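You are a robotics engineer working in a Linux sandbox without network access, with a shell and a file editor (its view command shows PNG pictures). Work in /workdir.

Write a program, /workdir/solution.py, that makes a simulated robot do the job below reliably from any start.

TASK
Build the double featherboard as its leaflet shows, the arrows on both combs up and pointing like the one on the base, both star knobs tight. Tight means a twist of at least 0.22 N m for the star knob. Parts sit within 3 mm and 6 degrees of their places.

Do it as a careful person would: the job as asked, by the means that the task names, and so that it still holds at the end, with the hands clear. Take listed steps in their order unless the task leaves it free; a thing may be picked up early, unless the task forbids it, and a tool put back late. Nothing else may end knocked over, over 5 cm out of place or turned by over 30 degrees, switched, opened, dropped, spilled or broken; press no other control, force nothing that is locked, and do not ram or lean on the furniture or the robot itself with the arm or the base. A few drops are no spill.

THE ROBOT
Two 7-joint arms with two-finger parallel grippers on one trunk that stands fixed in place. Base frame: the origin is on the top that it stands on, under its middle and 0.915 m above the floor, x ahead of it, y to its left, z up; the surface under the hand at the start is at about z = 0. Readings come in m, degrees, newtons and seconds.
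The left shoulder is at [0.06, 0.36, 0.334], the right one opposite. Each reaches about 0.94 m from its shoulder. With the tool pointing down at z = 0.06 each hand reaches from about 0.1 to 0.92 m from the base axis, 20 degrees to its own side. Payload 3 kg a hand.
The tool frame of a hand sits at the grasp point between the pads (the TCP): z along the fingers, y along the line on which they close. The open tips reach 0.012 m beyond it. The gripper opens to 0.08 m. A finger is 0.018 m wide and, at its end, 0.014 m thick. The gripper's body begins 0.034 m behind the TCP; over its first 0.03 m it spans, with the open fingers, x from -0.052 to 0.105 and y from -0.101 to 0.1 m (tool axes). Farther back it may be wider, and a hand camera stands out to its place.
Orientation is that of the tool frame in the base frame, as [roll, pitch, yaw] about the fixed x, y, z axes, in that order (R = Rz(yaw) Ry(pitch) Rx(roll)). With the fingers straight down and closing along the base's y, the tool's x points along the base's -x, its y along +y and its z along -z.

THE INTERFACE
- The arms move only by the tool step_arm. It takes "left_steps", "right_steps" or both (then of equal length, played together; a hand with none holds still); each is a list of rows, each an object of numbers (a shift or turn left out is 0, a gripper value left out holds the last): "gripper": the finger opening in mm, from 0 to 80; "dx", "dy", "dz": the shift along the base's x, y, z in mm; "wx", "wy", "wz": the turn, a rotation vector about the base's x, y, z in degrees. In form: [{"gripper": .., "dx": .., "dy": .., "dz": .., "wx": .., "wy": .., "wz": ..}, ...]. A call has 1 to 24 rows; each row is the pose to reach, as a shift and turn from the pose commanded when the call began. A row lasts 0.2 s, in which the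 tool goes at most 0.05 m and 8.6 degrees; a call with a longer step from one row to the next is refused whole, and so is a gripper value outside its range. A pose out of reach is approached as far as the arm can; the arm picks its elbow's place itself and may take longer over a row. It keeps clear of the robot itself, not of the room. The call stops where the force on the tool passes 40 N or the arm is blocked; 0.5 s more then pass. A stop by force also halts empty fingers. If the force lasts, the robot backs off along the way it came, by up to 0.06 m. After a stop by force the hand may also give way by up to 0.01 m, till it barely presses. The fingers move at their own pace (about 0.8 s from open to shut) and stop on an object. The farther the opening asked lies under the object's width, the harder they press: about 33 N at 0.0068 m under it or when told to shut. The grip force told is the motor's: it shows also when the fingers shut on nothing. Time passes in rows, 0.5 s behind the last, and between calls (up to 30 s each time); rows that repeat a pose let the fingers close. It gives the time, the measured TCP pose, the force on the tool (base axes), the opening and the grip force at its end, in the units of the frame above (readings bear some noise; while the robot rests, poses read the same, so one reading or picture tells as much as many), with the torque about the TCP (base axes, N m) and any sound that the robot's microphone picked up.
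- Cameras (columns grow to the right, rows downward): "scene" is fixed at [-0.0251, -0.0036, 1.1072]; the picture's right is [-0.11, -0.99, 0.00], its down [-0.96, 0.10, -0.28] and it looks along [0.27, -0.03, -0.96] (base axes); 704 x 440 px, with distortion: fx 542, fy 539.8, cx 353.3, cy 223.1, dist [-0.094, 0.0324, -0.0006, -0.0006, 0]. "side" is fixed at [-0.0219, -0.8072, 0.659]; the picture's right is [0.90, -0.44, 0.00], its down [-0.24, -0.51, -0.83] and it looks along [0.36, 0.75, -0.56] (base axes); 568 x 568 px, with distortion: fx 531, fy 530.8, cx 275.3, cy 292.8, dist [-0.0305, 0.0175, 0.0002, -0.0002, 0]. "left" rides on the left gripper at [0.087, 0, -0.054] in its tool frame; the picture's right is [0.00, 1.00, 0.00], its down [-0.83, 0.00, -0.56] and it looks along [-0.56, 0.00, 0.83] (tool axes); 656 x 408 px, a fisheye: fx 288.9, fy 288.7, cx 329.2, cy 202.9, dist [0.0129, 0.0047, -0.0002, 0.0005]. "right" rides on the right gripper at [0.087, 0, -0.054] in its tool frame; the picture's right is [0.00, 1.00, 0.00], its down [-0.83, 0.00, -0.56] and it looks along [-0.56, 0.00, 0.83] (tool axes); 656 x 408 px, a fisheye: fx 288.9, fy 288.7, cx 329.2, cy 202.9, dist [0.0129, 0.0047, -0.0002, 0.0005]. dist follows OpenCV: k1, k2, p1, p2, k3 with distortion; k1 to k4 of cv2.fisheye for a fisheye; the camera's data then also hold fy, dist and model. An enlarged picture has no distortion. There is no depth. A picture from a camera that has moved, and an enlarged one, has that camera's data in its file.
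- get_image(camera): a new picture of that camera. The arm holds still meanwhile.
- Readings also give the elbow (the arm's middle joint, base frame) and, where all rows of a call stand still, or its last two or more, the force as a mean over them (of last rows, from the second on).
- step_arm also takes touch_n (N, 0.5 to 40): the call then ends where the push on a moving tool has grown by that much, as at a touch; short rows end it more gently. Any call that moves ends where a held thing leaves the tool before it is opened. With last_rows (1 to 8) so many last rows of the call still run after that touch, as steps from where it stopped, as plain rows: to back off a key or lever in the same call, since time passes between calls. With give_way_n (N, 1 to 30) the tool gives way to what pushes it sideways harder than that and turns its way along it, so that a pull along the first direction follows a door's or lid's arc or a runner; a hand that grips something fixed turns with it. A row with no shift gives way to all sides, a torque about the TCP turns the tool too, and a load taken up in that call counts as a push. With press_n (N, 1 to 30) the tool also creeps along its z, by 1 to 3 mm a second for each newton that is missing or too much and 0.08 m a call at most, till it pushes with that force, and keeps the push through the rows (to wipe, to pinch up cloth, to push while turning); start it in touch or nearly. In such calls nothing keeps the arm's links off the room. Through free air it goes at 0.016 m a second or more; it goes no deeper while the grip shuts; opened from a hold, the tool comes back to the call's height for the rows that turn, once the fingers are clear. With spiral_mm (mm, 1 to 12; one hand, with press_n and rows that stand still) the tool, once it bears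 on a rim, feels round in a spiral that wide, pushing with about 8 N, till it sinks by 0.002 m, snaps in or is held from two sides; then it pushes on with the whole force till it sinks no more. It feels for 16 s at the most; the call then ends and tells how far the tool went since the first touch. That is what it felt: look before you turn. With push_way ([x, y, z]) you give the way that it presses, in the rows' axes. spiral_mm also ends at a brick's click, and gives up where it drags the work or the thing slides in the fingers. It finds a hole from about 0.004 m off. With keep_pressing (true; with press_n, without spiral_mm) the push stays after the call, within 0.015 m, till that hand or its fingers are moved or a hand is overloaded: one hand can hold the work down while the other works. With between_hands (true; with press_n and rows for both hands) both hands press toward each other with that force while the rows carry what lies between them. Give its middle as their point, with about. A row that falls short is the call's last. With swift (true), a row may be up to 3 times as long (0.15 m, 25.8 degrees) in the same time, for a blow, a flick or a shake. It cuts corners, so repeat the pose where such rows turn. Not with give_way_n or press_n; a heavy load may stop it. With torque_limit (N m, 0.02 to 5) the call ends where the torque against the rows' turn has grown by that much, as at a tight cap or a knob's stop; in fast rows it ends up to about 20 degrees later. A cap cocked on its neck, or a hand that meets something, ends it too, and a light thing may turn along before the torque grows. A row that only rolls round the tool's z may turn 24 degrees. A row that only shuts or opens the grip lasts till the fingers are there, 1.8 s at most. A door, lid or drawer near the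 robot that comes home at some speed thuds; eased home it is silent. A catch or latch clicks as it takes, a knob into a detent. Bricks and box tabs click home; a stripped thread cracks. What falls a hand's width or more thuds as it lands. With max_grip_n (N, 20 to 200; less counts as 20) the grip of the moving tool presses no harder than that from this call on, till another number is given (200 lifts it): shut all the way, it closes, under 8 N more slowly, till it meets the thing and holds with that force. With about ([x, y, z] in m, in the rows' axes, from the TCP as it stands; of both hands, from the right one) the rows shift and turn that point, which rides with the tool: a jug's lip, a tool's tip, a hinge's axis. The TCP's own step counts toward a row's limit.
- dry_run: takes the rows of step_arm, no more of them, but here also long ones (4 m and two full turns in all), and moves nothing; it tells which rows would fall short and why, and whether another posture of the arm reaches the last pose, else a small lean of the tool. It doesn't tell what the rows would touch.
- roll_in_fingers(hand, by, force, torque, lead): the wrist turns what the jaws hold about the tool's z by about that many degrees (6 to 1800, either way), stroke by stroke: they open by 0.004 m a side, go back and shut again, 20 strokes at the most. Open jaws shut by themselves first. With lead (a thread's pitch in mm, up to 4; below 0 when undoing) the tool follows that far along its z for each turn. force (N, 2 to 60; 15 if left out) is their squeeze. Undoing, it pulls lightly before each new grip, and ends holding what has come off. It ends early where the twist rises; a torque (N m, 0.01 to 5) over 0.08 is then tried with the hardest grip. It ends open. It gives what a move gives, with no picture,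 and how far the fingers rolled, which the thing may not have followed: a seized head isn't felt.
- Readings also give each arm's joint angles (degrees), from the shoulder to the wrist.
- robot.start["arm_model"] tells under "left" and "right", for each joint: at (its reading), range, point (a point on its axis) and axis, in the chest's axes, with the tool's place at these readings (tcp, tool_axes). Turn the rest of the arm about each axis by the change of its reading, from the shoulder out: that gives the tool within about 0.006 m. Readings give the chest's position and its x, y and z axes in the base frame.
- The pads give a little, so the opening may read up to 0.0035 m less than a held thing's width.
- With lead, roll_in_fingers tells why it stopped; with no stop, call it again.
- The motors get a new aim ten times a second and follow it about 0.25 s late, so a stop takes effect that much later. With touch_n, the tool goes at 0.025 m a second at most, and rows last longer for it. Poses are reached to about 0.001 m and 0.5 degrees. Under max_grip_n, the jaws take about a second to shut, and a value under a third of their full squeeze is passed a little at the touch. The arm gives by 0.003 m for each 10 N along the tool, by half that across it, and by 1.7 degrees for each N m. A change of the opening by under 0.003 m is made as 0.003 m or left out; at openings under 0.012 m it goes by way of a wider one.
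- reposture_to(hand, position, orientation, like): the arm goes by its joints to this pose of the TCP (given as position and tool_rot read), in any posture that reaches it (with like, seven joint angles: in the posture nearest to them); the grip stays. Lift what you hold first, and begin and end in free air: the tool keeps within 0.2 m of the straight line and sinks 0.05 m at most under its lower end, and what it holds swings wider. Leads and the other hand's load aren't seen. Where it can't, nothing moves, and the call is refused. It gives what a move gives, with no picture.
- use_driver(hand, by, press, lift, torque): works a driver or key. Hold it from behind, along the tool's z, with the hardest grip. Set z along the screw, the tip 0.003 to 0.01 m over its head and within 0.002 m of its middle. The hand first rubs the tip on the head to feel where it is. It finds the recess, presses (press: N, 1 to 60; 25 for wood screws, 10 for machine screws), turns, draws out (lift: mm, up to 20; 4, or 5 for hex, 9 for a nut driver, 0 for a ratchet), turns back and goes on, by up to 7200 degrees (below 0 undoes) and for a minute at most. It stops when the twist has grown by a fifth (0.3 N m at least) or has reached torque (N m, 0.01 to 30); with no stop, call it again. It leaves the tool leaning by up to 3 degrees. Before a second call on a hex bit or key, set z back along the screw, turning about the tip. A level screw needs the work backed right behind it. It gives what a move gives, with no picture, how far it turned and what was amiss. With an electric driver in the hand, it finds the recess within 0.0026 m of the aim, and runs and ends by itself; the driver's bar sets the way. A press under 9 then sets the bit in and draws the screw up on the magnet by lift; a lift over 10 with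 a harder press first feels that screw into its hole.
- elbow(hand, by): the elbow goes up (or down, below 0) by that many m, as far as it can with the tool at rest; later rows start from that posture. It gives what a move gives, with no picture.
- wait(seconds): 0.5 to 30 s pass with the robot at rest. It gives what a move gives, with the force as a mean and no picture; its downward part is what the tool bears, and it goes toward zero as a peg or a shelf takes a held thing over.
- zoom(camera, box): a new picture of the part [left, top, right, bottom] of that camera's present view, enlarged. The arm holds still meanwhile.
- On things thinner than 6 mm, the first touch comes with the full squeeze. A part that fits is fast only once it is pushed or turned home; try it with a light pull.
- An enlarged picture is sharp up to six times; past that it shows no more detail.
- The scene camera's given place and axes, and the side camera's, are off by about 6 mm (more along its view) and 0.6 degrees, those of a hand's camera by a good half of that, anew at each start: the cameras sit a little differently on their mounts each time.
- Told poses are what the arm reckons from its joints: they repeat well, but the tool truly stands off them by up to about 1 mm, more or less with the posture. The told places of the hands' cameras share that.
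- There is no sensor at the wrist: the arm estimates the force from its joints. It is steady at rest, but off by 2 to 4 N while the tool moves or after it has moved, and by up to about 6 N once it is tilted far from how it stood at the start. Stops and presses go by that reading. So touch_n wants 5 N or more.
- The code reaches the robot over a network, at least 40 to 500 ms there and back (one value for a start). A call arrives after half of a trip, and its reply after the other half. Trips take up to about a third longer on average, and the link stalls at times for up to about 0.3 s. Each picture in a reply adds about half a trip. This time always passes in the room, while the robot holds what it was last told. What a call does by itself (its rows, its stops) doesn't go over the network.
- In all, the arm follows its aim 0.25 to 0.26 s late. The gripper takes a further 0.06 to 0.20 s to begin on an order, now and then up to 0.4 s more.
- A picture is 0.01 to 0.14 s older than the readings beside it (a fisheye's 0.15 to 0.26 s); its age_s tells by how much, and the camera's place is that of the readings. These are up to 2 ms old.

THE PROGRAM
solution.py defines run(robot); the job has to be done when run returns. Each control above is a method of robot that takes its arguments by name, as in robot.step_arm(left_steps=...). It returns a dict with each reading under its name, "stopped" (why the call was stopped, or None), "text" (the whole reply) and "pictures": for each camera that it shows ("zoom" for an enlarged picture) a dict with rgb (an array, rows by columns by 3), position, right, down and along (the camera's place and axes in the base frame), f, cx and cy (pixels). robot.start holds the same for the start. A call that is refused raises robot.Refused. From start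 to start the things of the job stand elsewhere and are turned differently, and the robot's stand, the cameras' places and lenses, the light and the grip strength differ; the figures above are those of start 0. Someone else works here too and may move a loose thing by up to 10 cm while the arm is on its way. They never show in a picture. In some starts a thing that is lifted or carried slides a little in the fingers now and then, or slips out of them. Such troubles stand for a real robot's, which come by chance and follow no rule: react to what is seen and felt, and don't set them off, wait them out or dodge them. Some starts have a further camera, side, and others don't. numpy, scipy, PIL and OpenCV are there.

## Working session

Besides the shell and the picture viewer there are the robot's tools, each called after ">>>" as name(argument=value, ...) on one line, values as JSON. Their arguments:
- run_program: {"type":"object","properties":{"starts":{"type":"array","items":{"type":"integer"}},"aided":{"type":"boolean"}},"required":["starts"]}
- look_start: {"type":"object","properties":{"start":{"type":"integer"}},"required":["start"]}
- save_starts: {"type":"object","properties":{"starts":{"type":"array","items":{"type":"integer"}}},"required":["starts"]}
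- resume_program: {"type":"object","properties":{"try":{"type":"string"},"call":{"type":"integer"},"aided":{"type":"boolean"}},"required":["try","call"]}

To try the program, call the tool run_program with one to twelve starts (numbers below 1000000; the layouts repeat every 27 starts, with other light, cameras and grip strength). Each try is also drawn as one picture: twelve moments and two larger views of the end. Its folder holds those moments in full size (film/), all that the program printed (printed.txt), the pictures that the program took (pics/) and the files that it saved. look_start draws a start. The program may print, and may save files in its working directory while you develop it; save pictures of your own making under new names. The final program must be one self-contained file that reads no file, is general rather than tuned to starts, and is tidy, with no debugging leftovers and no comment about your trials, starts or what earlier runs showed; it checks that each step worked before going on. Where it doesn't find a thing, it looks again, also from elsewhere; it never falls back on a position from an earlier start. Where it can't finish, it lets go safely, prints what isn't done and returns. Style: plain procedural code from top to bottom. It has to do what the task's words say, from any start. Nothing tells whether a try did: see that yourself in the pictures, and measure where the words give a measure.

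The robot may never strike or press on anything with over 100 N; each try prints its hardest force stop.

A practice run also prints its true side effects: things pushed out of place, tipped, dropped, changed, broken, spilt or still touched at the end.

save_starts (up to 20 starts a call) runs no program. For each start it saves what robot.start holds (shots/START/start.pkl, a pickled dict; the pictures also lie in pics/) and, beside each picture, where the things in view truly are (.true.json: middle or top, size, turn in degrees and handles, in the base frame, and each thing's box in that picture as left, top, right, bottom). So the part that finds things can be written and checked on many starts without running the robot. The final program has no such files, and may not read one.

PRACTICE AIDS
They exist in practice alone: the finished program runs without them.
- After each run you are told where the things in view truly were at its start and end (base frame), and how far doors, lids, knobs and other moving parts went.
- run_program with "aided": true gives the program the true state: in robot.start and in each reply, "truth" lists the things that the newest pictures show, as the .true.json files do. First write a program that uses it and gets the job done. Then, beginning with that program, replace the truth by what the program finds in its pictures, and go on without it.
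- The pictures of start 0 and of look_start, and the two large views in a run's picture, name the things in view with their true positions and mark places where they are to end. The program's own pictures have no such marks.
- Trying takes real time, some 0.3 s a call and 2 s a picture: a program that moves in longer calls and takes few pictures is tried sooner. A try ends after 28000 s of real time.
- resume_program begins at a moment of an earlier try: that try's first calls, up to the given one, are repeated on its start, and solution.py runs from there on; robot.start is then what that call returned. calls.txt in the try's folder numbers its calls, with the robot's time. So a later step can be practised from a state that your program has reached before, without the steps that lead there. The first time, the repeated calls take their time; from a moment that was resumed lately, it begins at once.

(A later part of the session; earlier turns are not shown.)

>>> run_program(starts=[82,89,91,98])

```text
start 82: the program crashed; ended at 788 s after 416 calls; force stops 0; side effects: none; picture: runs/031_start82/film.png
truly, at the start (base frame, m): maple featherboard comb middle [0.285, 0.234, 0.027], turned -90.0 degrees; aluminium spacer middle [0.211, -0.323, 0.022], turned -127.0 degrees; brass washer middle [0.27, -0.235, 0.021], turned -180.0 degrees; maple featherboard comb middle [0.415, 0.234, 0.027], turned -90.0 degrees; aluminium spacer middle [0.463, -0.011, 0.022], turned 173.0 degrees; brass washer middle [0.36, -0.235, 0.021], turned -180.0 degrees; star knob middle [0.364, -0.393, 0.012], turned 167.0 degrees; star knob middle [0.453, -0.073, 0.024], turned -97.0 degrees; featherboard leaflet middle [0.631, 0.24, 0.133], turned -90.0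 degrees; ear defenders middle [0.58, -0.516, 0.041], turned -90.0 degrees; trivet leaflet middle [0.631, -0.2, 0.133], turned -90.0 degrees; fixings box latch middle [0.464, -0.691, 0.141], turned to 0.0 degrees (shut 0.0, open 100.0); steel bench weight middle [0.32, -0.641, 0.101], turned -90.0 degrees; blue kit board middle [0.36, 0.0, 0.01], turned -90.0 degrees; dowel box lid middle [0.32, -0.641, 0.068], turned -96.0 degrees; featherboard base middle [0.287, 0.0, 0.051], turned -90.0 degrees
truly, at the end (base frame, m): maple featherboard comb middle [0.326, 0.004, 0.035], turned -89.0 degrees; aluminium spacer middle [0.312, -0.041, 0.052], turned 10.0 degrees; brass washer middle [0.31, 0.049, 0.077], turned 176.0 degrees; maple featherboard comb middle [0.327, 0.003, 0.069], turned -90.0 degrees; aluminium spacer middle [0.31, 0.049, 0.052], turned 143.0 degrees; brass washer middle [0.312, -0.041, 0.077], turned 24.0 degrees; star knob middle [0.312, -0.042, 0.09], turned -100.0 degrees; star knob middle [0.311, 0.048, 0.09], turned 67.0 degrees; fixings box latch middle [0.464, -0.691, 0.141], turned to 0.0 degrees (shut 0.0, open 100.0); steel bench weight middle [0.32, -0.641, 0.101], turned -90.0 degrees; ear defenders middle [0.58, -0.516, 0.041], turned -90.0 degrees; dowel box lid middle [0.32, -0.641, 0.068], turned -96.0 degrees; featherboard leaflet middle [0.631, 0.24, 0.133], turned -90.0 degrees; trivet leaflet middle [0.631, -0.2, 0.133], turned -90.0 degrees; dowel box middle [0.32, -0.641, 0.03], turned -96.0 degrees
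truly, parts that move: fixings box latch turns from 0 (shut) to 100 (open) degrees: 0 at the start, 0 to 0 on the way, 0 at the end
ight -166 14 snug False to go 6.4 opening 0.0359 twist -0.04 [4.2, -3.1, 9.1]
[622] stroke right -166 14 snug False to go 5.7 opening 0.0359 twist 0.03 [0.4, -4.9, 13.4]
[635] stroke right -167 13 snug False to go 5.1 opening 0.0359 twist 0.02 [3.6, -1.9, 9.3]
[648] stroke right -167 13 snug False to go 4.5 opening 0.0359 twist 0.03 [-1.5, -1.3, 12.2]
[660] stroke right -168 12 snug False to go 3.9 opening 0.0359 twist 0.11 [0.9, -4.4, 13.5]
[672] stroke right -168 12 snug False to go 3.2 opening 0.0359 twist 0.04 [2.3, -2.7, 12.7]
[685] stroke right -168 12 snug False to go 2.6 opening 0.0359 twist -0.13 [3.5, -1.4, 12.7]
[697] stroke right -168 12 snug False to go 2.0 opening 0.0359 twist -0.02 [4.4, -1.1, 9.9]
[710] stroke right -168 12 snug False to go 1.4 opening 0.0359 twist 0.01 [3.3, -2.9, 12.4]
[722] stroke right -169 12 snug False to go 0.7 opening 0.0359 twist -0.04 [3.5, -1.5, 9.7]
[732] STOP step_arm stopped in row 5 (right hand): the torque grew by the amount asked; the commanded pose is now the measured one
[732] stroke right -169 -187 snug True to go 0.1 opening 0.0359 twist -0.09 [-1.3, -0.6, 2.6]
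[752] wring True [12 18 29 15 26 50 40 50 55 55 44] [359 359 359 359 359 359 359 363 363 363 363 367] idle 0.07 force [-1.9, -1.7, 12.2] 21.0
[759] base right 0.53 at [0.3107 0.0043 0.0117] moved [0.7 0.8 0. ] yaw 1.1
[759] inspect right second knob 0.56 True off [-0.0436  0.0568  0.0049] tilt 0.2 yaw 36.1
[759] watch 0.61 [0.6472 0.4889 0.1039] tilt 0.7 yaw -1.5
[762] base right 0.47 at [0.3104 0.0037 0.0122] moved [-0.2976 -0.5905  0.4638] yaw 0.7
[762] inspect right first knob 0.55 True off [ 0.1813  0.4794 -0.5357] tilt 0.2 yaw 52.2
[778] wring True [31 50 36 38] [359 359 363 363 367] idle 0.0 force [0.0, -5.9, 13.0] 20.8
[783] base right 0.39 at [0.3104 0.0039 0.0122] moved [ 0.0203  0.2001 -0.0206] yaw 0.9
[783] inspect right first knob 0.57 True off [ 0.0512  0.4507 -0.3651] tilt 0.2 yaw 49.0
[783] watch 0.62 [ 1.2  1.  -0.2] tilt 0.6 yaw -1.6
Traceback (most recent call last):
  File "solution.py", line 2234, in run
    undone += ["the upper comb is not centred"] * (now.comb_off > 0.003)
              ~~~~~~~~~~~~~~~~~~~~~~~~~~~~~~~~~~^~~~~~~~~~~~~~~~~~~~~~~~
TypeError: can't multiply sequence by non-int of type 'numpy.bool'

start 89: the program crashed; ended at 1740 s after 843 calls; force stops 0; side effects: none; picture: runs/031_start89/film.png
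truly, at the start (base frame, m): maple featherboard comb middle [0.285, 0.284, 0.027], turned -90.0 degrees; aluminium spacer middle [0.188, -0.127, 0.011], turned 90.0 degrees; brass washer middle [0.27, -0.185, 0.021], turned -180.0 degrees; maple featherboard comb middle [0.415, 0.284, 0.027], turned -90.0 degrees; aluminium spacer middle [0.193, 0.099, 0.01], turned -54.0 degrees; brass washer middle [0.36, -0.185, 0.021], turned -180.0 degrees; star knob middle [0.424, -0.113, 0.024], turned 62.0 degrees; star knob middle [0.452, -0.039, 0.024], turned 97.0 degrees; trivet leaflet middle [0.631, -0.15, 0.133], turned -90.0 degrees; featherboard leaflet middle [0.631, 0.29, 0.133], turned -90.0 degrees; ear defenders middle [0.58, -0.466, 0.041], turned -90.0 degrees; blue kit board middle [0.36, 0.05, 0.01], turned -90.0 degrees
truly, at the end (base frame, m): maple featherboard comb middle [0.33, 0.05, 0.035], turned -95.0 degrees; aluminium spacer middle [0.312, 0.006, 0.052], turned -75.0 degrees; brass washer middle [0.319, 0.096, 0.076], turned -126.0 degrees; maple featherboard comb middle [0.33, 0.049, 0.069], turned -95.0 degrees; aluminium spacer middle [0.193, 0.099, 0.01], turned -54.0 degrees; brass washer middle [0.311, 0.006, 0.077], turned -169.0 degrees; star knob middle [0.32, 0.096, 0.089], turned 160.0 degrees; star knob middle [0.312, 0.006, 0.09], turned -107.0 degrees; fixings box latch middle [0.464, -0.641, 0.141], turned to 0.0 degrees (shut 0.0, open 100.0); steel bench weight middle [0.32, -0.591, 0.101], turned -90.0 degrees; ear defenders middle [0.58, -0.466, 0.041], turned -90.0 degrees; dowel box lid middle [0.32, -0.591, 0.068], turned -96.0 degrees; featherboard leaflet middle [0.631, 0.29, 0.133], turned -90.0 degrees; dowel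 box middle [0.32, -0.591, 0.03], turned -96.0 degrees; hinge middle [0.53, -0.695, 0.093], turned -90.0 degrees; fixings box lid middle [0.53, -0.791, 0.15], turned -90.0 degrees
truly, parts that move: fixings box latch turns from 0 (shut) to 100 (open) degrees: 0 at the start, 0 to 0 on the way, 0 at the end
183 -3 snug False to go 3.9 opening 0.0355 twist -0.12 [-4.7, -6.1, 14.2]
[1596] stroke right -184 -3 snug False to go 3.3 opening 0.0355 twist 0.0 [2.9, -4.8, 12.9]
[1609] stroke right -184 -3 snug False to go 2.7 opening 0.0355 twist -0.01 [-0.3, -4.5, 13.9]
[1622] stroke right -184 -4 snug False to go 2.1 opening 0.0355 twist -0.03 [4.5, -2.0, 13.1]
[1636] stroke right -184 -4 snug False to go 1.4 opening 0.0355 twist -0.06 [-0.2, -6.0, 13.1]
[1649] stroke right -185 -5 snug False to go 0.8 opening 0.0355 twist -0.11 [-0.4, -4.0, 13.3]
[1664] STOP step_arm stopped in row 20 (right hand): the torque grew by the amount asked; the commanded pose is now the measured one
[1664] stroke right -185 32 snug True to go 0.2 opening 0.0355 twist -0.13 [-1.7, -1.9, 3.4]
[1686] wring False [15 11 26 17 14 13 31 24 25 24 25 20] [355 355 355 355 355 355 355 355 355 355 355 355 355] idle -0.09 force [1.7, -5.2, 16.8] 18.0
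[1696] STOP step_arm stopped in row 12 (right hand): the torque grew by the amount asked; the commanded pose is now the measured one
[1696] stroke right -112 -175 snug True to go -0.4 opening 0.0366 twist 0.05 [0.9, 2.5, 2.2]
[1706] wring True [41 44 46] [364 367 370 374] idle -0.08 force [-0.1, -0.5, 11.0] 20.1
[1712] base right 0.57 at [0.3155 0.0512 0.0116] moved [-0.6558  0.2751  0.0954] yaw -4.7
[1712] inspect right second knob 0.65 True off [ 0.2153  0.0562 -0.5379] tilt 0.2 yaw 13.5
[1712] watch 0.77 [-0.3735 -0.0236 -0.2536] tilt 0.4 yaw -0.0
[1716] base right 0.62 at [0.3154 0.0507 0.0121] moved [-0.0398 -0.453   0.531 ] yaw -5.2
[1716] inspect right first knob 0.59 True off [ 0.027   0.5322 -0.3149] tilt 0.3 yaw 48.3
[1731] wring True [40 47 41 32] [357 358 362 364 367] idle 0.01 force [-1.3, -3.2, 12.0] 19.3
[1736] base right 0.62 at [0.3154 0.051  0.0121] moved [-0.0076  0.2463  0.0197] yaw -4.9
[1736] inspect right first knob 0.60 True off [-0.0046  0.2493 -0.1816] tilt 0.3 yaw 47.3
[1736] watch 0.72 [-0.3866  0.357  -0.5223] tilt 0.7 yaw -0.2
Traceback (most recent call last):
  File "solution.py", line 2234, in run
    undone += ["the upper comb is not centred"] * (now.comb_off > 0.003)
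              ~~~~~~~~~~~~~~~~~~~~~~~~~~~~~~~~~~^~~~~~~~~~~~~~~~~~~~~~~~
TypeError: can't multiply sequence by non-int of type 'numpy.bool'

start 91: the program crashed; ended at 887 s after 463 calls; force stops 0; side effects: none; picture: runs/031_start91/film.png
truly, at the start (base frame, m): maple featherboard comb middle [0.285, 0.384, 0.027], turned -90.0 degrees; aluminium spacer middle [0.494, 0.226, 0.022], turned 54.0 degrees; brass washer middle [0.27, -0.085, 0.021], turned -180.0 degrees; maple featherboard comb middle [0.415, 0.384, 0.027], turned -90.0 degrees; aluminium spacer middle [0.206, -0.199, 0.022], turned -157.0 degrees; brass washer middle [0.36, -0.085, 0.021], turned -180.0 degrees; star knob middle [0.174, 0.039, 0.018], turned 102.0 degrees; star knob middle [0.26, -0.179, 0.024], turned 57.0 degrees; trivet leaflet middle [0.631, -0.05, 0.133], turned -90.0 degrees; featherboard leaflet middle [0.641, 0.418, 0.133], turned -90.0 degrees; ear defenders middle [0.58, -0.366, 0.041], turned -90.0 degrees; blue kit board middle [0.36, 0.15, 0.01], turned -90.0 degrees; featherboard base middle [0.287, 0.15, 0.051], turned -90.0 degrees
truly, at the end (base frame, m): maple featherboard comb middle [0.323, 0.149, 0.035], turned -89.0 degrees; aluminium spacer middle [0.309, 0.194, 0.052], turned 39.0 degrees; brass washer middle [0.309, 0.194, 0.077], turned 151.0 degrees; maple featherboard comb middle [0.325, 0.148, 0.069], turned -92.0 degrees; aluminium spacer middle [0.31, 0.104, 0.052], turned -8.0 degrees; brass washer middle [0.31, 0.105, 0.077], turned -41.0 degrees; star knob middle [0.31, 0.194, 0.09], turned -157.0 degrees; star knob middle [0.31, 0.104, 0.09], turned 55.0 degrees; fixings box latch middle [0.464, -0.541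, 0.141], turned to 0.0 degrees (shut 0.0, open 100.0); steel bench weight middle [0.32, -0.491, 0.101], turned -90.0 degrees; dowel box lid middle [0.32, -0.491, 0.068], turned -96.0 degrees; hinge middle [0.53, -0.595, 0.093], turned -90.0 degrees; ear defenders middle [0.58, -0.366, 0.041], turned -90.0 degrees; featherboard leaflet middle [0.641, 0.418, 0.133], turned -90.0 degrees; fixings box lid middle [0.53, -0.691, 0.15], turned -90.0 degrees; dowel box middle [0.32, -0.491, 0.03], turned -96.0 degrees
truly, parts that move: fixings box latch turns from 0 (shut) to 100 (open) degrees: 0 at the start, 0 to 0 on the way, 0 at the end
, 0.9, 8.6]
[708] stroke right -155 25 snug False to go 6.2 opening 0.0354 twist 0.04 [2.7, 1.7, 7.1]
[722] stroke right -156 25 snug False to go 5.6 opening 0.0354 twist 0.03 [4.6, 0.8, 7.7]
[734] stroke right -156 24 snug False to go 5.0 opening 0.0354 twist -0.08 [3.9, -2.6, 8.0]
[747] stroke right -156 24 snug False to go 4.4 opening 0.0354 twist 0.02 [3.0, 0.3, 7.1]
[760] stroke right -156 24 snug False to go 3.8 opening 0.0354 twist -0.03 [4.7, 1.2, 5.0]
[772] stroke right -157 23 snug False to go 3.1 opening 0.0354 twist -0.13 [4.2, 1.9, 3.8]
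[785] stroke right -157 23 snug False to go 2.5 opening 0.0357 twist -0.06 [1.0, -1.4, 6.6]
[797] stroke right -157 22 snug False to go 1.9 opening 0.0357 twist -0.08 [2.6, -0.9, 7.3]
[810] stroke right -158 22 snug False to go 1.2 opening 0.0357 twist -0.1 [4.1, -0.3, 7.3]
[823] stroke right -158 22 snug False to go 0.6 opening 0.0357 twist 0.04 [5.1, 2.6, 4.2]
[832] STOP step_arm stopped in row 5 (right hand): the torque grew by the amount asked; the commanded pose is now the measured one
[832] stroke right -158 -178 snug True to go -0.0 opening 0.0354 twist -0.27 [0.4, -0.5, -0.4]
[849] wring True [34 34 42 29 44 48 36 55] [357 357 357 357 357 361 361 363 368] idle -0.07 force [2.9, -1.8, 8.9] 21.5
[855] base right 0.41 at [0.3092 0.1488 0.0121] moved [-0.0506  0.23    0.0267] yaw 0.4
[855] inspect right second knob 0.58 True off [-0.0889  0.2099 -0.3823] tilt 0.3 yaw 52.3
[855] watch 0.64 [ 0.1425 -0.4794 -0.1494] tilt 0.5 yaw -2.3
[859] base right 0.40 at [0.3092 0.1483 0.0121] moved [-0.0101 -0.4711 -0.0239] yaw 0.0
[859] inspect right first knob 0.45 True off [ 0.0885  0.5984 -0.1047] tilt 0.3 yaw 26.0
[875] wring True [32 34 41 36] [354 357 359 361 366] idle 0.04 force [1.1, -3.8, 10.8] 19.8
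[881] base right 0.39 at [0.3088 0.1484 0.0121] moved [-0.4002  0.0926  0.0727] yaw 0.4
[881] inspect right first knob 0.47 True off [ 0.2  0.7 -0.1] tilt 0.4 yaw 24.4
[881] watch 0.63 [ 0.9  0.1 -0.3] tilt 0.6 yaw -2.6
Traceback (most recent call last):
  File "solution.py", line 2234, in run
    undone += ["the upper comb is not centred"] * (now.comb_off > 0.003)
              ~~~~~~~~~~~~~~~~~~~~~~~~~~~~~~~~~~^~~~~~~~~~~~~~~~~~~~~~~~
TypeError: can't multiply sequence by non-int of type 'numpy.bool'

start 98: the program crashed; ended at 915 s after 521 calls; force stops 0; side effects: none; picture: runs/031_start98/film.png
truly, at the start (base frame, m): maple featherboard comb middle [0.285, 0.284, 0.027], turned -90.0 degrees; aluminium spacer middle [0.421, -0.354, 0.011], turned 1.0 degrees; brass washer middle [0.27, -0.185, 0.021], turned -180.0 degrees; maple featherboard comb middle [0.415, 0.284, 0.027], turned -90.0 degrees; aluminium spacer middle [0.322, -0.246, 0.022], turned -171.0 degrees; brass washer middle [0.36, -0.185, 0.021], turned -180.0 degrees; star knob middle [0.19, -0.138, 0.015], turned 109.0 degrees; star knob middle [0.388, -0.039, 0.024], turned 142.0 degrees; ear defenders middle [0.58, -0.466, 0.041], turned -90.0 degrees; trivet leaflet middle [0.631, -0.15, 0.133], turned -90.0 degrees; featherboard leaflet middle [0.631, 0.29, 0.133], turned -90.0 degrees; steel bench weight middle [0.32, -0.591, 0.101], turned -90.0 degrees; fixings box latch middle [0.464, -0.641, 0.141], turned to 0.0 degrees (shut 0.0, open 100.0); dowel box lid middle [0.32, -0.591, 0.068], turned -96.0 degrees; dowel box middle [0.32, -0.591, 0.03], turned -96.0 degrees; hinge middle [0.53, -0.695, 0.093], turned -90.0 degrees
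truly, at the end (base frame, m): maple featherboard comb middle [0.326, 0.049, 0.035], turned -91.0 degrees; aluminium spacer middle [0.31, 0.005, 0.052], turned 88.0 degrees; brass washer middle [0.311, 0.095, 0.077], turned -157.0 degrees; maple featherboard comb middle [0.326, 0.049, 0.069], turned -92.0 degrees; aluminium spacer middle [0.311, 0.095, 0.052], turned -84.0 degrees; brass washer middle [0.31, 0.006, 0.077], turned -129.0 degrees; star knob middle [0.311, 0.095, 0.09], turned 112.0 degrees; star knob middle [0.31, 0.005, 0.09], turned -51.0 degrees; fixings box latch middle [0.464, -0.641, 0.141], turned to 0.0 degrees (shut 0.0, open 100.0); steel bench weight middle [0.32, -0.591, 0.101], turned -90.0 degrees; ear defenders middle [0.58, -0.466, 0.041], turned -90.0 degrees; dowel box lid middle [0.32, -0.591, 0.068], turned -96.0 degrees; featherboard leaflet middle [0.631, 0.29, 0.133], turned -90.0 degrees; dowel box middle [0.32, -0.591, 0.03], turned -96.0 degrees; hinge middle [0.53, -0.695, 0.093], turned -90.0 degrees; fixings box lid middle [0.53, -0.791, 0.15], turned -90.0 degrees
truly, parts that move: fixings box latch turns from 0 (shut) to 100 (open) degrees: 0 at the start, 0 to 0 on the way, 0 at the end
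ing 0.0354 twist 0.15 [-1.8, 4.4, 16.4]
[745] stroke left -3 -182 snug False to go 5.8 opening 0.0355 twist 0.12 [1.4, 2.8, 13.0]
[757] stroke left -2 -183 snug False to go 5.2 opening 0.0355 twist 0.04 [0.6, 3.4, 11.8]
[769] stroke left -3 -183 snug False to go 4.6 opening 0.0355 twist 0.12 [2.9, 3.8, 11.1]
[782] stroke left -3 -183 snug False to go 4.0 opening 0.0355 twist 0.1 [4.4, 3.5, 11.5]
[794] stroke left -3 -183 snug False to go 3.3 opening 0.0355 twist 0.12 [2.2, 2.4, 11.1]
[807] stroke left -3 -184 snug False to go 2.7 opening 0.0355 twist -0.01 [2.9, 1.2, 11.3]
[820] stroke left -4 -183 snug False to go 2.1 opening 0.0355 twist -0.07 [3.1, 1.5, 6.7]
[834] stroke left -4 -184 snug False to go 1.5 opening 0.0355 twist 0.09 [1.8, 3.7, 12.1]
[846] stroke left -4 -184 snug False to go 0.8 opening 0.0355 twist 0.04 [2.4, 3.5, 11.6]
[859] stroke left -4 -184 snug False to go 0.2 opening 0.0355 twist 0.02 [5.4, 2.3, 10.1]
[868] STOP step_arm stopped in row 5 (left hand): the torque grew by the amount asked; the commanded pose is now the measured one
[868] stroke left -4 -23 snug True to go -0.4 opening 0.0355 twist 0.08 [-1.6, 0.5, 2.1]
[885] wring True [15 31 24 39 30 37 40 50 56 52] [355 355 355 359 360 360 360 360 360 360 364] idle 0.03 force [-1.7, 1.0, 9.9] 20.0
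[889] base left 0.58 at [0.31   0.0508 0.012 ] moved [ 0.3211  0.1116 -0.0273] yaw 0.1
[889] inspect left second knob 0.54 True off [ 0.1185 -0.6327 -0.3169] tilt 0.2 yaw 22.2
[889] watch 0.65 [ 1.1 -0.3 -0.4] tilt 0.5 yaw -1.5
[892] base left 0.53 at [0.3095 0.0496 0.012 ] moved [-0.5 -1.2 -0. ] yaw -0.6
[892] inspect left first knob 0.62 True off [ 0.2  0.8 -0.5] tilt 0.2 yaw 43.2
[905] wring True [18 48 51 53] [355 355 359 360 362] idle 0.06 force [-0.4, 0.6, 10.8] 20.2
[909] base left 0.51 at [0.3107 0.0503 0.012 ] moved [ 1.1  0.7 -0. ] yaw -0.6
[909] inspect left first knob 0.58 True off [-0.432  -0.1079 -0.6919] tilt 0.0 yaw 40.1
[909] watch 0.66 [0.1425 0.4705 0.022 ] tilt 0.7 yaw -1.2
Traceback (most recent call last):
  File "solution.py", line 2234, in run
    undone += ["the upper comb is not centred"] * (now.comb_off > 0.003)
              ~~~~~~~~~~~~~~~~~~~~~~~~~~~~~~~~~~^~~~~~~~~~~~~~~~~~~~~~~~
TypeError: can't multiply sequence by non-int of type 'numpy.bool'
```

```bash
cd /workdir; grep -vE 'stroke|wring|\] base ' runs/031_start89/printed.txt | cut -c1-330 | head -120
```

```text
[5] scan left [0.343 0.234 0.012] [('comb', [415, 286, 27], 179, 0.57), ('comb', [284, 285, 25], 4, 0.74), ('base', [288, 50, 28], 0, 0.57), ('spacer', [194, 99, 10], 1, 0.62)]
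[30] scan right [ 0.3477 -0.1998  0.012 ] [('comb', [415, 286, 27], 179, 0.57), ('comb', [284, 285, 25], 4, 0.74), ('base', [288, 50, 28], 0, 0.57), ('spacer', [194, 99, 10], 1, 0.62), ('washer', [360, -185, 21], 0, 0.93), ('knob', [452, -40, 24], 0, 0.6), ('knob', [424, -113, 24], 2, 0.62), ('spacer', [188, -127, 11], 90, 0.69)
[30] plan right comb plan_fitting lean 11 yaw -270 cost 20 162
[58] hover right comb 0.78 then 0.78 colour True at [0.2856 0.2848 0.0265] moved [ 1.5 -0.5  1.3] tilt 0
[66] grasp right comb True opening 0.0555 off [ 0.582  -0.601   0.1372]
[69] STOP step_arm stopped in row 5 (right hand): the held thing left the tool; the commanded pose is now the measured one
At the lower comb: a comb slipped out of the right hand
[77] scan left [0.2852 0.2699 0.012 ] [('base', [288, 50, 28], 0, 0.57), ('spacer', [194, 99, 10], 1, 0.62), ('washer', [360, -185, 21], 0, 0.93), ('knob', [452, -40, 24], 0, 0.6), ('knob', [424, -113, 24], 2, 0.62), ('spacer', [188, -127, 11], 90, 0.69), ('washer', [270, -185, 21], 1, 0.95), ('comb', [416, 286, 27], 179, 0.61),
[77] plan right comb plan_fitting lean 10 yaw -269 cost 20 166
[95] hover right comb 0.79 then 0.79 colour True at [0.2844 0.2753 0.0262] moved [-0.9  0.2 -0.9] tilt 0
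[105] grasp right comb True opening 0.0555 off [ 0.1518 -0.6114  0.408 ]
[111] held right comb 0.69 0.69 shift [-0.3  0.4 -1. ] turn [0.1651 0.4415 0.1777]
[111] fitting right yaw 0 drop 0.002 cost -19
[117] over the stud [-1.1  0.7  5. ]
[119] lowered [ 0.1  0.4 71.2] None
[125] seated [-0.4  0.7 16.1] goal 0.018000000000000002 None
[125] held right comb 0.66 0.66 shift [ 0.3922 -0.0685 -0.0806] turn [ 0.0241 -0.0452 -0.1349]
[125] centre [ 0.2  0.6 16.1] 0.3347586932658107
[129] inspect right lower comb 0.80 True off [0.1 1.1 2.1] tilt 10.6 yaw -0.1
[129] plan right spacer plan_fitting lean 0 yaw 15 cost 3 111
[135] hover right spacer 0.93 then 0.92 colour True at [0.1927 0.0989 0.01  ] moved [-1.4 -0.   0.1] tilt 0
[144] grasp right spacer False opening 0.0406 off [-0.  -0.1  7.5]
At the first spacer: the right hand got no proper hold of a spacer
[151] scan left [0.1941 0.0989 0.012 ] [('washer', [360, -185, 21], 0, 0.93), ('knob', [452, -40, 24], 0, 0.6), ('knob', [424, -113, 24], 2, 0.62), ('spacer', [188, -127, 11], 90, 0.69), ('washer', [270, -185, 21], 1, 0.95), ('comb', [416, 286, 27], 179, 0.61), ('base', [287, 50, 28], 0, 0.6), ('spacer', [193, 99, 10], 0, 0.93)]
[163] inspect left first spacer 0.06 False off [ 4.4 -0.4  3.4] tilt 16.9 yaw 0.2
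[163] on top left [('base', [287, 49, 29], 0, 0.6), ('spacer', [193, 99, 10], 0, 0.93)]
[163] plan right spacer plan_setting_down lean 42 yaw 0 cost 116 266
[170] hover right spacer 0.82 then 0.82 colour True at [ 0.1876 -0.1266  0.0111] moved [-0.6898  0.0652  0.059 ] tilt 90
[178] grasp right spacer True opening 0.0208 off [ 1.  -0.  -0.2]
[181] held right spacer 0.87 0.87 shift [0.2526 0.3304 0.3947] turn [-0.0409  0.1176  0.1822]
[181] put down right spacer tilt 13 at [ 0.3498 -0.2698  0.0242] lean 35
[196] plan right spacer plan_fitting lean 10 yaw -1 cost 20 159
[204] hover right spacer 0.91 then 0.91 colour True at [ 0.3503 -0.2695  0.022 ] moved [ 1.1  0.4 -1.4] tilt 0
[204] plan left spacer plan_fitting lean 0 yaw 30 cost 0 215
[214] hover left spacer 0.87 then 0.82 colour True at [ 0.3505 -0.2702  0.022 ] moved [ 0.2 -0.7  0. ] tilt 0
[223] grasp left spacer True opening 0.0208 off [-0.7 -0.4 -0.4]
[229] held left spacer 0.03 0.82 shift [ 0.3 -0.2  2.6] turn [-0.0194 -0.1509 -0.0002]
[229] fitting left yaw 0 drop 0.0 cost -26
[234] over the stud [-0.8 -0.1  4.7]
[236] lowered [-0.4 45.3 70.9] None
[241] seated [-0.7 45.4 29.8] goal 0.03 stopped in row 7 (left hand): the force on the tool changed by as much as was asked; the commanded pose now lies on the row's line, as far along as the tool got
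[244] inspect left first spacer 0.73 True off [-0.4153  0.0623 -0.2398] tilt 0.2 yaw -0.0
[244] plan right spacer plan_fitting lean 0 yaw -195 cost 0 138
[254] hover right spacer 0.74 then 0.74 colour True at [0.1933 0.0989 0.01  ] moved [ 0.1473 -0.4661 -0.1143] tilt 0
[262] grasp right spacer False opening 0.0398 off [-0.5  1.   7.5]
At the second spacer: the right hand got no proper hold of a spacer
[273] scan left [0.1932 0.0994 0.012 ] [('washer', [360, -185, 21], 0, 0.93), ('knob', [452, -40, 24], 0, 0.6), ('knob', [424, -113, 24], 2, 0.62), ('washer', [270, -185, 21], 1, 0.95), ('comb', [416, 286, 27], 179, 0.61), ('base', [288, 51, 28], 0, 0.6)]
[284] inspect left second spacer 0.06 False off [ 1.7 -0.2  1.5] tilt 6.2 yaw 0.0
[284] on top left [('base', [287, 50, 28], 0, 0.6)]
[291] scan left [0.352  0.2402 0.012 ] [('washer', [360, -185, 21], 0, 0.93), ('knob', [452, -40, 24], 0, 0.6), ('knob', [424, -113, 24], 2, 0.62), ('washer', [270, -185, 21], 1, 0.95), ('comb', [415, 286, 27], 178, 0.66), ('base', [289, 50, 28], 0, 0.53)]
[320] scan right [ 0.3501 -0.1998  0.012 ] [('comb', [415, 286, 27], 178, 0.66), ('base', [289, 50, 28], 0, 0.53), ('washer', [360, -185, 21], 0, 0.92), ('spacer', [521, -95, 23], 85, 0.35), ('knob', [452, -40, 24], 0, 0.59), ('knob', [424, -113, 24], 2, 0.62), ('washer', [270, -185, 21], 1, 0.94)]
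[320] plan right spacer plan_setting_down lean 5 yaw 2 cost 134 259
[345] hover right spacer 0.16 then 0.16 colour True at [ 0.5516 -0.0925  0.0118] moved [ 30.1   2.8 -11.2] tilt 86
At the second spacer: the spacer is not where it was
[350] scan right [ 0.5215 -0.0953  0.012 ] [('comb', [415, 286, 27], 178, 0.66), ('base', [289, 50, 28], 0, 0.53), ('washer', [270, -185, 21], 1, 0.94), ('washer', [360, -185, 21], 0, 0.8), ('knob', [424, -113, 24], 0, 0.82), ('knob', [452, -39, 24], 0, 0.84)]
[369] scan left [0.352  0.2402 0.012 ] [('washer', [270, -185, 21], 1, 0.94), ('washer', [360, -185, 21], 0, 0.8), ('knob', [424, -113, 24], 0, 0.82), ('knob', [452, -39, 24], 0, 0.84), ('comb', [415, 285, 27], 178, 0.64), ('base', [289, 50, 28], 0, 0.47)]
[397] scan right [ 0.3501 -0.1998  0.012 ] [('comb', [415, 285, 27], 178, 0.64), ('base', [289, 50, 28], 0, 0.47), ('washer', [360, -185, 21], 0, 0.93), ('knob', [452, -40, 24], 0, 0.59), ('knob', [424, -113, 24], 2, 0.62), ('spacer', [554, -30, 11], 92, 0.35), ('washer', [270, -185, 21], 1, 0.95)]
At the second spacer: the spacer can neither be taken nor pushed clear
[425] scan right [ 0.5543 -0.0297  0.012 ] [('comb', [415, 285, 27], 178, 0.64), ('base', [289, 50, 28], 0, 0.47), ('washer', [360, -185, 21], 0, 0.93), ('washer', [270, -185, 21], 1, 0.95), ('spacer', [525, -106, 23], 85, 0.35), ('knob', [424, -113, 24], 1, 0.82), ('knob', [452, -39, 24], 1, 0.84)]
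[425] plan right spacer plan_setting_down lean 5 yaw 0 cost 135 250
[437] hover right spacer 0.16 then 0.16 colour True at [ 0.5516 -0.0934  0.011 ] moved [ 27.   12.2 -12.1] tilt 90
At the second spacer: the spacer is not where it was
[441] scan right [ 0.5246 -0.1056  0.012 ] [('comb', [415, 285, 27], 178, 0.64), ('base', [289, 50, 28], 0, 0.47), ('washer', [270, -185, 21], 1, 0.95), ('washer', [356, -187, 13], 1, 0.81), ('knob', [424, -113, 24], 0, 0.82), ('knob', [452, -39, 24], 0, 0.83)]
[461] scan left [0.352  0.2402 0.012 ] [('washer', [270, -185, 21], 1, 0.95), ('washer', [356, -187, 13], 1, 0.81), ('knob', [424, -113, 24], 0, 0.82), ('knob', [452, -39, 24], 0, 0.83), ('comb', [415, 285, 27], 178, 0.64), ('base', [289, 50, 28], 0, 0.44)]
[489] scan right [ 0.3501 -0.1998  0.012 ] [('comb', [415, 285, 27], 178, 0.64), ('base', [289, 50, 28], 0, 0.44), ('washer', [360, -185, 21], 0, 0.92), ('knob', [452, -40, 24], 0, 0.6), ('knob', [424, -113, 24], 2, 0.61), ('spacer', [555, -30, 11], 96, 0.4), ('washer', [270, -185, 21], 1, 0.95)]
At the second spacer: the spacer can neither be taken nor pushed clear
[516] scan right [ 0.5555 -0.0301  0.012 ] [('comb', [415, 285, 27], 178, 0.64), ('base', [289, 50, 28], 0, 0.44), ('washer', [360, -185, 21], 0, 0.92), ('washer', [270, -185, 21], 1, 0.95), ('knob', [423, -113, 24], 1, 0.82), ('knob', [452, -39, 24], 1, 0.83)]
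[533] scan left [0.352  0.2402 0.012 ] [('washer', [360, -185, 21], 0, 0.92), ('washer', [270, -185, 21], 1, 0.95), ('knob', [423, -113, 24], 1, 0.82), ('knob', [452, -39, 24], 1, 0.83), ('comb', [415, 285, 27], 178, 0.63), ('base', [289, 50, 28], 0, 0.46)]
[560] scan right [ 0.3501 -0.1998  0.012 ] [('comb', [415, 285, 27], 178, 0.63), ('base', [289, 50, 28], 0, 0.46), ('washer', [359, -185, 21], 0, 0.92), ('knob', [452, -40, 24], 0, 0.59), ('knob', [424, -113, 24], 2, 0.64), ('washer', [269, -185, 21], 0, 0.95)]
[582] scan right [0.1762 0.0509 0.    ] [('comb', [415, 285, 27], 178, 0.63), ('washer', [359, -185, 21], 0, 0.92), ('knob', [452, -40, 24], 0, 0.59), ('knob', [424, -113, 24], 2, 0.64), ('washer', [269, -185, 21], 0, 0.95), ('base', [287, 50, 28], 0, 0.65)]
[590] inspect right second spacer 0.14 False off [3.4 0.1 2.6] tilt 12.0 yaw -0.0
[590] on top right [('base', [287, 50, 27], 0, 0.65), ('spacer', [307, 3, 52], 89, 0.59)]
[590] plan right spacer plan_setting_down lean 35 yaw -180 cost 102 218
[600] hover right spacer 0.01 then 0.01 colour True at [0.1811 0.0119 0.0112] moved [-125.6    9.1  -41.3] tilt 89
At the second spacer: the spacer is not where it was
[608] scan left [0.3066 0.0027 0.012 ] [('comb', [415, 285, 27], 178, 0.63), ('washer', [359, -185, 21], 0, 0.92), ('washer', [269, -185, 21], 0, 0.95), ('base', [287, 51, 28], 0, 0.64), ('knob', [425, -112, 24], 1, 0.62), ('knob', [453, -38, 24], 1, 0.56)]
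[621] inspect left second spacer 0.08 False off [-0.2151 -0.1233 -0.0528] tilt 0.5 yaw -0.0
[621] on top left [('base', [287, 50, 29], 0, 0.64)]
[630] scan left [0.352  0.2402 0.012 ] [('washer', [359, -185, 21], 0, 0.92), ('washer', [269, -185, 21], 0, 0.95), ('knob', [425, -112, 24], 1, 0.62), ('knob', [453, -38, 24], 1, 0.56), ('comb', [416, 286, 27], 177, 0.65), ('base', [289, 50, 28], 0, 0.53)]
[659] scan right [ 0.3501 -0.1998  0.012 ] [('comb', [416, 286, 27], 177, 0.65), ('base', [289, 50, 28], 0, 0.53), ('washer', [360, -185, 21], 0, 0.92), ('knob', [452, -40, 24], 0, 0.6), ('knob', [424, -113, 24], 2, 0.62), ('washer', [269, -185, 21], 1, 0.93)]
[679] scan right [0.1762 0.0509 0.    ] [('comb', [416, 286, 27], 177, 0.65), ('washer', [360, -185, 21], 0, 0.92), ('knob', [452, -40, 24], 0, 0.6), ('knob', [424, -113, 24], 2, 0.62), ('washer', [269, -185, 21], 1, 0.93), ('base', [286, 50, 28], 0, 0.6), ('spacer', [192, -83, 11], 88, 0.49)]
[679] plan right spacer plan_setting_down lean 28 yaw -180 cost 88 241
[693] hover right spacer 0.17 then 0.17 colour False at [ 0.1793 -0.0878  0.011 ] moved [-12.6  -4.8   0.1] tilt 91
At the second spacer: the spacer is not where it was
[702] scan left [ 0.1918 -0.083   0.012 ] [('comb', [416, 286, 27], 177, 0.65), ('knob', [452, -40, 24], 0, 0.6), ('knob', [424, -113, 24], 2, 0.62), ('base', [287, 52, 28], 0, 0.41), ('spacer', [195, -88, 11], 90, 0.47), ('washer', [365, -186, 13], 2, 0.64), ('washer', [271, -184, 21], 1, 0.69)]
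[714] inspect left second spacer 0.07 False off [-0.1819  0.0083 -0.0466] tilt 0.2 yaw 0.0
[714] on top left [('base', [286, 50, 29], 0, 0.41)]
[714] plan left spacer plan_setting_down lean 0 yaw 0 cost 83 258
[718] hover left spacer 0.20 then 0.20 colour True at [ 0.1859 -0.0887  0.011 ] moved [-8.7 -1.  -0. ] tilt 90
At the second spacer: the spacer is not where it was
[727] scan right [ 0.1946 -0.0877  0.012 ] [('comb', [416, 286, 27], 177, 0.65), ('knob', [452, -40, 24], 0, 0.6), ('knob', [424, -113, 24], 2, 0.62), ('base', [287, 50, 28], 0, 0.59), ('washer', [359, -185, 21], 1, 0.66), ('washer', [269, -185, 21], 2, 0.72)]
[738] inspect right second spacer 0.09 False off [ 2.  -0.3  1.5] tilt 5.4 yaw 0.0
[738] on top right [('base', [287, 50, 28], 0, 0.59)]
[750] scan left [0.352  0.2402 0.012 ] [('knob', [452, -40, 24], 0, 0.6), ('knob', [424, -113, 24], 2, 0.62), ('washer', [359, -185, 21], 1, 0.66), ('washer', [269, -185, 21], 2, 0.72), ('comb', [415, 286, 27], 177, 0.66), ('base', [289, 50, 28], 0, 0.45)]
[777] scan right [ 0.3501 -0.1998  0.012 ] [('comb', [415, 286, 27], 177, 0.66), ('base', [289, 50, 28], 0, 0.45), ('washer', [360, -185, 21], 0, 0.93), ('knob', [452, -40, 24], 0, 0.58), ('knob', [424, -113, 24], 2, 0.63), ('washer', [270, -185, 21], 1, 0.95)]
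[797] scan right [0.1762 0.0509 0.    ] [('comb', [415, 286, 27], 177, 0.66), ('washer', [360, -185, 21], 0, 0.93), ('knob', [452, -40, 24], 0, 0.58), ('knob', [424, -113, 24], 2, 0.63), ('washer', [270, -185, 21], 1, 0.95), ('base', [286, 50, 28], 0, 0.63)]
[806] inspect right second spacer 0.16 False off [3.5 0.6 2.6] tilt 11.9 yaw -0.1
[806] on top right [('base', [287, 50, 28], 0, 0.63), ('spacer', [307, 3, 52], 89, 0.47)]
[806] plan right spacer plan_setting_down lean 42 yaw -1 cost 116 259
[812] hover right spacer 0.22 then 0.22 colour False at [ 0.3088 -0.0123  0.0522] moved [  2.1 -15.   -0.2] tilt 88
At the second spacer: the spacer is not where it was
[816] scan right [0.3067 0.0027 0.012 ] [('comb', [415, 286, 27], 177, 0.66), ('washer', [360, -185, 21], 0, 0.93), ('washer', [270, -185, 21], 1, 0.95), ('base', [287, 50, 28], 0, 0.72), ('knob', [423, -114, 24], 1, 0.6), ('knob', [452, -40, 24], 0, 0.6)]
[826] inspect right second spacer 0.09 False off [ 2.1 -0.1  1.5] tilt 5.6 yaw 0.1
[826] on top right [('base', [287, 50, 28], 0, 0.72)]
[834] scan left [0.352  0.2402 0.012 ] [('washer', [360, -185, 21], 0, 0.93), ('washer', [270, -185, 21], 1, 0.95), ('knob', [423, -114, 24], 1, 0.6), ('knob', [452, -40, 24], 0, 0.6), ('comb', [415, 286, 27], 178, 0.63), ('base', [289, 50, 28], 0, 0.45)]
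[856] scan right [ 0.3501 -0.1998  0.012 ] [('comb', [415, 286, 27], 178, 0.63), ('base', [289, 50, 28], 0, 0.45), ('washer', [360, -185, 21], 0, 0.93), ('knob', [452, -40, 24], 0, 0.61), ('knob', [424, -113, 24], 1, 0.65), ('washer', [270, -185, 21], 1, 0.94)]
[881] scan right [0.1762 0.0509 0.    ] [('comb', [415, 286, 27], 178, 0.63), ('washer', [360, -185, 21], 0, 0.93), ('knob', [452, -40, 24], 0, 0.61), ('knob', [424, -113, 24], 1, 0.65), ('washer', [270, -185, 21], 1, 0.94), ('base', [287, 50, 28], 0, 0.6)]
[891] inspect right second spacer 0.17 False off [3.4 0.4 2.6] tilt 12.0 yaw -0.1
[891] on top right [('base', [287, 50, 28], 0, 0.6), ('spacer', [308, 114, 56], 62, 0.4)]
[891] plan right spacer plan_fitting lean 28 yaw -91 cost 56 246
[905] hover right spacer 0.67 then 0.56 colour True at [0.3095 0.0938 0.0513] moved [  1.3 -19.9  -4.6] tilt 1
[905] plan left spacer plan_fitting lean 22 yaw 0 cost 85 183
[919] hover left spacer 0.79 then 0.66 colour True at [0.3094 0.0956 0.0513] moved [-0.1  1.8 -0. ] tilt 1
[931] grasp left spacer True opening 0.0208 off [ 1.1  0.2 -0. ]
[935] held left spacer 0.03 0.81 shift [-3.3  0.5  6.9] turn [-0.2 -2.  -0.3]
[935] fitting left yaw 0 drop 0.0 cost -26
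[940] over the stud [ 0.  -0.4  4.9]
[942] lowered [  0.3 -45.5  70.9] None
[947] seated [  0.4 -45.4  30.2] goal 0.03 stopped in row 7 (left hand): the force on the tool changed by as much as was asked; the commanded pose now lies on the row's line, as far along as the tool got
[950] inspect left second spacer 0.64 True off [ 0.4207 -0.6053  0.1391] tilt 0.1 yaw 0.0
```

```bash
cd /workdir; for s in 82 91 98; do echo == $s; grep -E 'DROP|^At |shove|put down|Stopping|on top|SPIRAL|plan ' runs/031_start$s/printed.txt | cut -c1-250; done
```

```text
== 82
[25] plan right comb plan_fitting lean 10 yaw 90 cost 20 148
[77] plan right spacer plan_fitting lean 0 yaw 30 cost 1 98
[113] plan left spacer plan_fitting lean 10 yaw -135 cost 36 309
[156] plan left comb plan_handover lean 10 yaw -270 cost 20 282
[220] SPIRAL {} [ 0.1  0.9 77.5] [] [-0.8, -0.1, 7.2]
[225] SPIRAL {'spiral_mm': 3} [-1.4  1.8 48.7] ['the right tool went since the first touch: [-0.0015, 0.0013, -0.0285]'] [-0.1, 0.0, 2.6]
[230] plan left washer plan_fitting lean 0 yaw 0 cost 18 247
[269] plan right washer plan_fitting lean 0 yaw -15 cost 20 220
[304] plan right knob plan_fitting lean 1 yaw 77 cost 72 252
[343] SPIRAL {} [  0.4 -44.7  78.7] [] [-0.8, -0.6, 6.8]
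[348] SPIRAL {'spiral_mm': 3} [  1.9 -43.7  73.5] ['the right tool went since the first touch: [0.0016, 0.0009, -0.0052]'] [0.3, 1.4, 2.7]
[536] plan right knob plan_fitting lean 0 yaw -7 cost 0 41
[569] SPIRAL {} [ 0.4 45.1 75.3] [] [2.7, -0.5, 1.7]
== 91
[24] plan left comb plan_fitting lean 10 yaw -90 cost 20 270
[82] plan left spacer plan_fitting lean 0 yaw 15 cost 2 248
[128] plan left spacer plan_fitting lean 0 yaw -150 cost 0 194
[171] plan left comb plan_handover lean 10 yaw -270 cost 20 274
[235] plan right washer plan_fitting lean 0 yaw 30 cost 18 225
[268] plan right washer plan_fitting lean 0 yaw 0 cost 20 185
[300] plan left knob plan_fitting lean 1 yaw -33 cost 0 121
[520] plan right knob plan_setting_down lean 0 yaw -168 cost 40 217
[545] put down right knob tilt 90 at [ 0.3317 -0.1717  0.0299] lean 0
[560] plan right knob plan_setting_down lean 35 yaw -180 cost 116 241
At the second knob: the knob is not where it was
[576] plan right knob plan_setting_down lean 42 yaw 0 cost 124 260
[607] put down right knob tilt 13 at [ 0.3567 -0.1718  0.0258] lean 35
[624] plan right knob plan_fitting lean 12 yaw 29 cost 21 197
[630] plan right knob plan_fitting lean 0 yaw -269 cost 0 121
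== 98
[23] plan right knob plan_setting_down lean 1 yaw -9 cost 0 67
[52] put down right knob tilt 0 at [ 0.407  -0.1078  0.024 ] lean 0
[65] plan right comb plan_fitting lean 10 yaw -270 cost 20 154
[100] plan left spacer plan_fitting lean 0 yaw -105 cost 6 195
[140] plan right spacer plan_setting_down lean 42 yaw -270 cost 116 277
[155] put down right spacer tilt 13 at [ 0.3567 -0.2676  0.0242] lean 35
[170] plan right spacer plan_fitting lean 10 yaw 2 cost 20 139
[178] plan left spacer plan_fitting lean 0 yaw -15 cost 0 184
[215] plan left comb plan_handover lean 10 yaw -90 cost 20 277
[274] SPIRAL {} [-0.7  0.7 77.3] [] [-1.4, -1.1, 8.3]
[291] SPIRAL {'spiral_mm': 3} [-2.9  0.6 76.9] ['the right tool went since the first touch: [-0.0026, 0.0, -0.0002]'] [-1.1, -2.8, 7.8]
[312] plan left washer plan_fitting lean 0 yaw -30 cost 21 241
[347] plan right washer plan_fitting lean 0 yaw -15 cost 23 204
[378] plan right knob plan_fitting lean 0 yaw 0 cost 0 37
[642] plan left knob plan_setting_down lean 1 yaw 0 cost 40 232
[664] put down left knob tilt 4 at [ 0.3317 -0.2676  0.0246] lean 48
[679] plan left knob plan_fitting lean 1 yaw 15 cost 0 151
```

```bash
cd /workdir; ls runs/031_start89/pics | head -20; cat exp/ld.py; cat exp/fake.py; cat exp/lv.py; ls exp shots | head -100
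```

```text
000_left.json
000_left.png
000_right.json
000_right.png
000_scene.json
000_scene.png
000_side.json
000_side.png
004_left.json
004_left.png
005_zoom.json
005_zoom.png
006_zoom.json
006_zoom.png
008_zoom.json
008_zoom.png
009_zoom.json
009_zoom.png
010_zoom.json
010_zoom.png
import sys,pickle,glob,numpy as np,cv2
sys.path.insert(0,'/workdir')
import core
from core import *
np.set_printoptions(precision=2,suppress=True,linewidth=200)
def load(f):
    d=pickle.load(open(f,'rb'))
    now.mount=d['mount']; now.board=d['board']; now.things=d['things']; now.fitted=d['fitted']; now.held=d['held']; now.board_colour=d['colour']; now.reply=d['reply']; now.misses=[]; now.failed_grasps=[]
    d['view']=make_view(d['picture'],d['centre'],d['reach'],d['grain'])
    return d
def show(view,items):
    im=np.clip(255*(view.image/np.percentile(view.image,99.5))**0.8,0,255).astype(np.uint8)[:,:,::-1].copy()
    for kind,T,others in items:
        for u in visible_edges(view,kind,T,others)[1]: cv2.circle(im,tuple(u.round().astype(int)),1,(0,0,255),-1)
    return im
"""Offline stand-in for the cameras: serves the pictures that a run saved."""
from lv import *
import os,time
def setup(run,name,statefile=None,hand=None):
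    d=glob.glob(f'/workdir/runs/{run}')[0]
    st=load(glob.glob(f'{d}/{statefile}*.pkl')[0])
    for k,p in now.fitted.items(): p.spot=[q.spot for q in PLACES if q.name==k][0]
    files=sorted(glob.glob(f'{d}/pics/*.png')); i=[k for k,f in enumerate(files) if os.path.basename(f).startswith(name)][0]
    full=pic(run,name); hand=hand or ('left' if 'left' in files[i] else 'right'); full['camera']=hand
    pics=[full]
    for f in files[max(i-8,0):i+14]:
        p=pic(run,os.path.basename(f)[:-4]); p['camera']=hand
        if np.linalg.norm(np.array(p['position'])-full['position'])<0.002: pics.append(p)
    def close_up(camera,centre,reach):
        ring=centre+np.c_[circle(reach*0.75,8),np.zeros(8)]
        return max(pics,key=lambda p:(in_picture(p,pixels(p,ring)).mean(),p['f']))
    core.close_up=close_up; core.photo=lambda c:full; core.eye=lambda c:camera_pose(full); core.draw=lambda *a:None
    now.spot=np.zeros(3)
    return hand,full
def tell(): return [(t.kind,(1000*middle_of(t.kind,t.T)).round().astype(int).tolist(),round(angle(t.T[:3,2],UP)),round(float(t.merit),2)) for t in now.things]
"""lv.py run:pic:x:y ... level views of saved pictures -> viz/a.png"""
from ld import *
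import json
from PIL import Image
def pic(run,name):
    d=glob.glob(f'/workdir/runs/{run}')[0]; f=glob.glob(f'{d}/pics/{name}*.png')[0]
    j=json.load(open(f[:-4]+'.json')); j['rgb']=np.array(Image.open(f).convert('RGB')); j.setdefault('f',j.get('fx')); j['camera']='left'; j['hiders']=[]
    return j
if __name__=='__main__':
    now.mount={'left':np.eye(4)}
    ims=[]
    for a in sys.argv[1:]:
        run,name,x,y=a.split(':'); v=make_view(pic(run,name),np.array([float(x),float(y),0.03]),0.12,0.00057,level=True)
        im=show(v,[]); cv2.putText(im,a,(3,14),0,0.45,(0,255,255)); ims.append(im)
    while len(ims)%3: ims.append(ims[0]*0)
    cv2.imwrite('/workdir/viz/a.png',np.vstack([np.hstack(ims[i:i+3]) for i in range(0,len(ims),3)]))
exp:
_x.py
b1.py
b2.py
b3.py
b4.py
c1.py
c2.py
c3.py
collect1.py
common.py
drops.py
e1.py
fake.py
fing.py
fing2.py
fing3.py
fing4.py
fing5.py
ld.py
lv.py
p1.py
p1.sh
p1a.txt
p1b.txt
p2.py
phys1.py
phys2.py
phys2lib.py
rows.pkl
rows0.pkl
rows1.pkl
s1.py
s2.py
s3.py
s4.py
s5.py
s6.py
sub.py
sv.py
t1.py
t2.py
w1.py
w2.py

shots:
0
1
10
11
12
13
14
15
16
17
18
19
2
20
21
22
23
24
25
26
3
4
5
6
7
8
9
```

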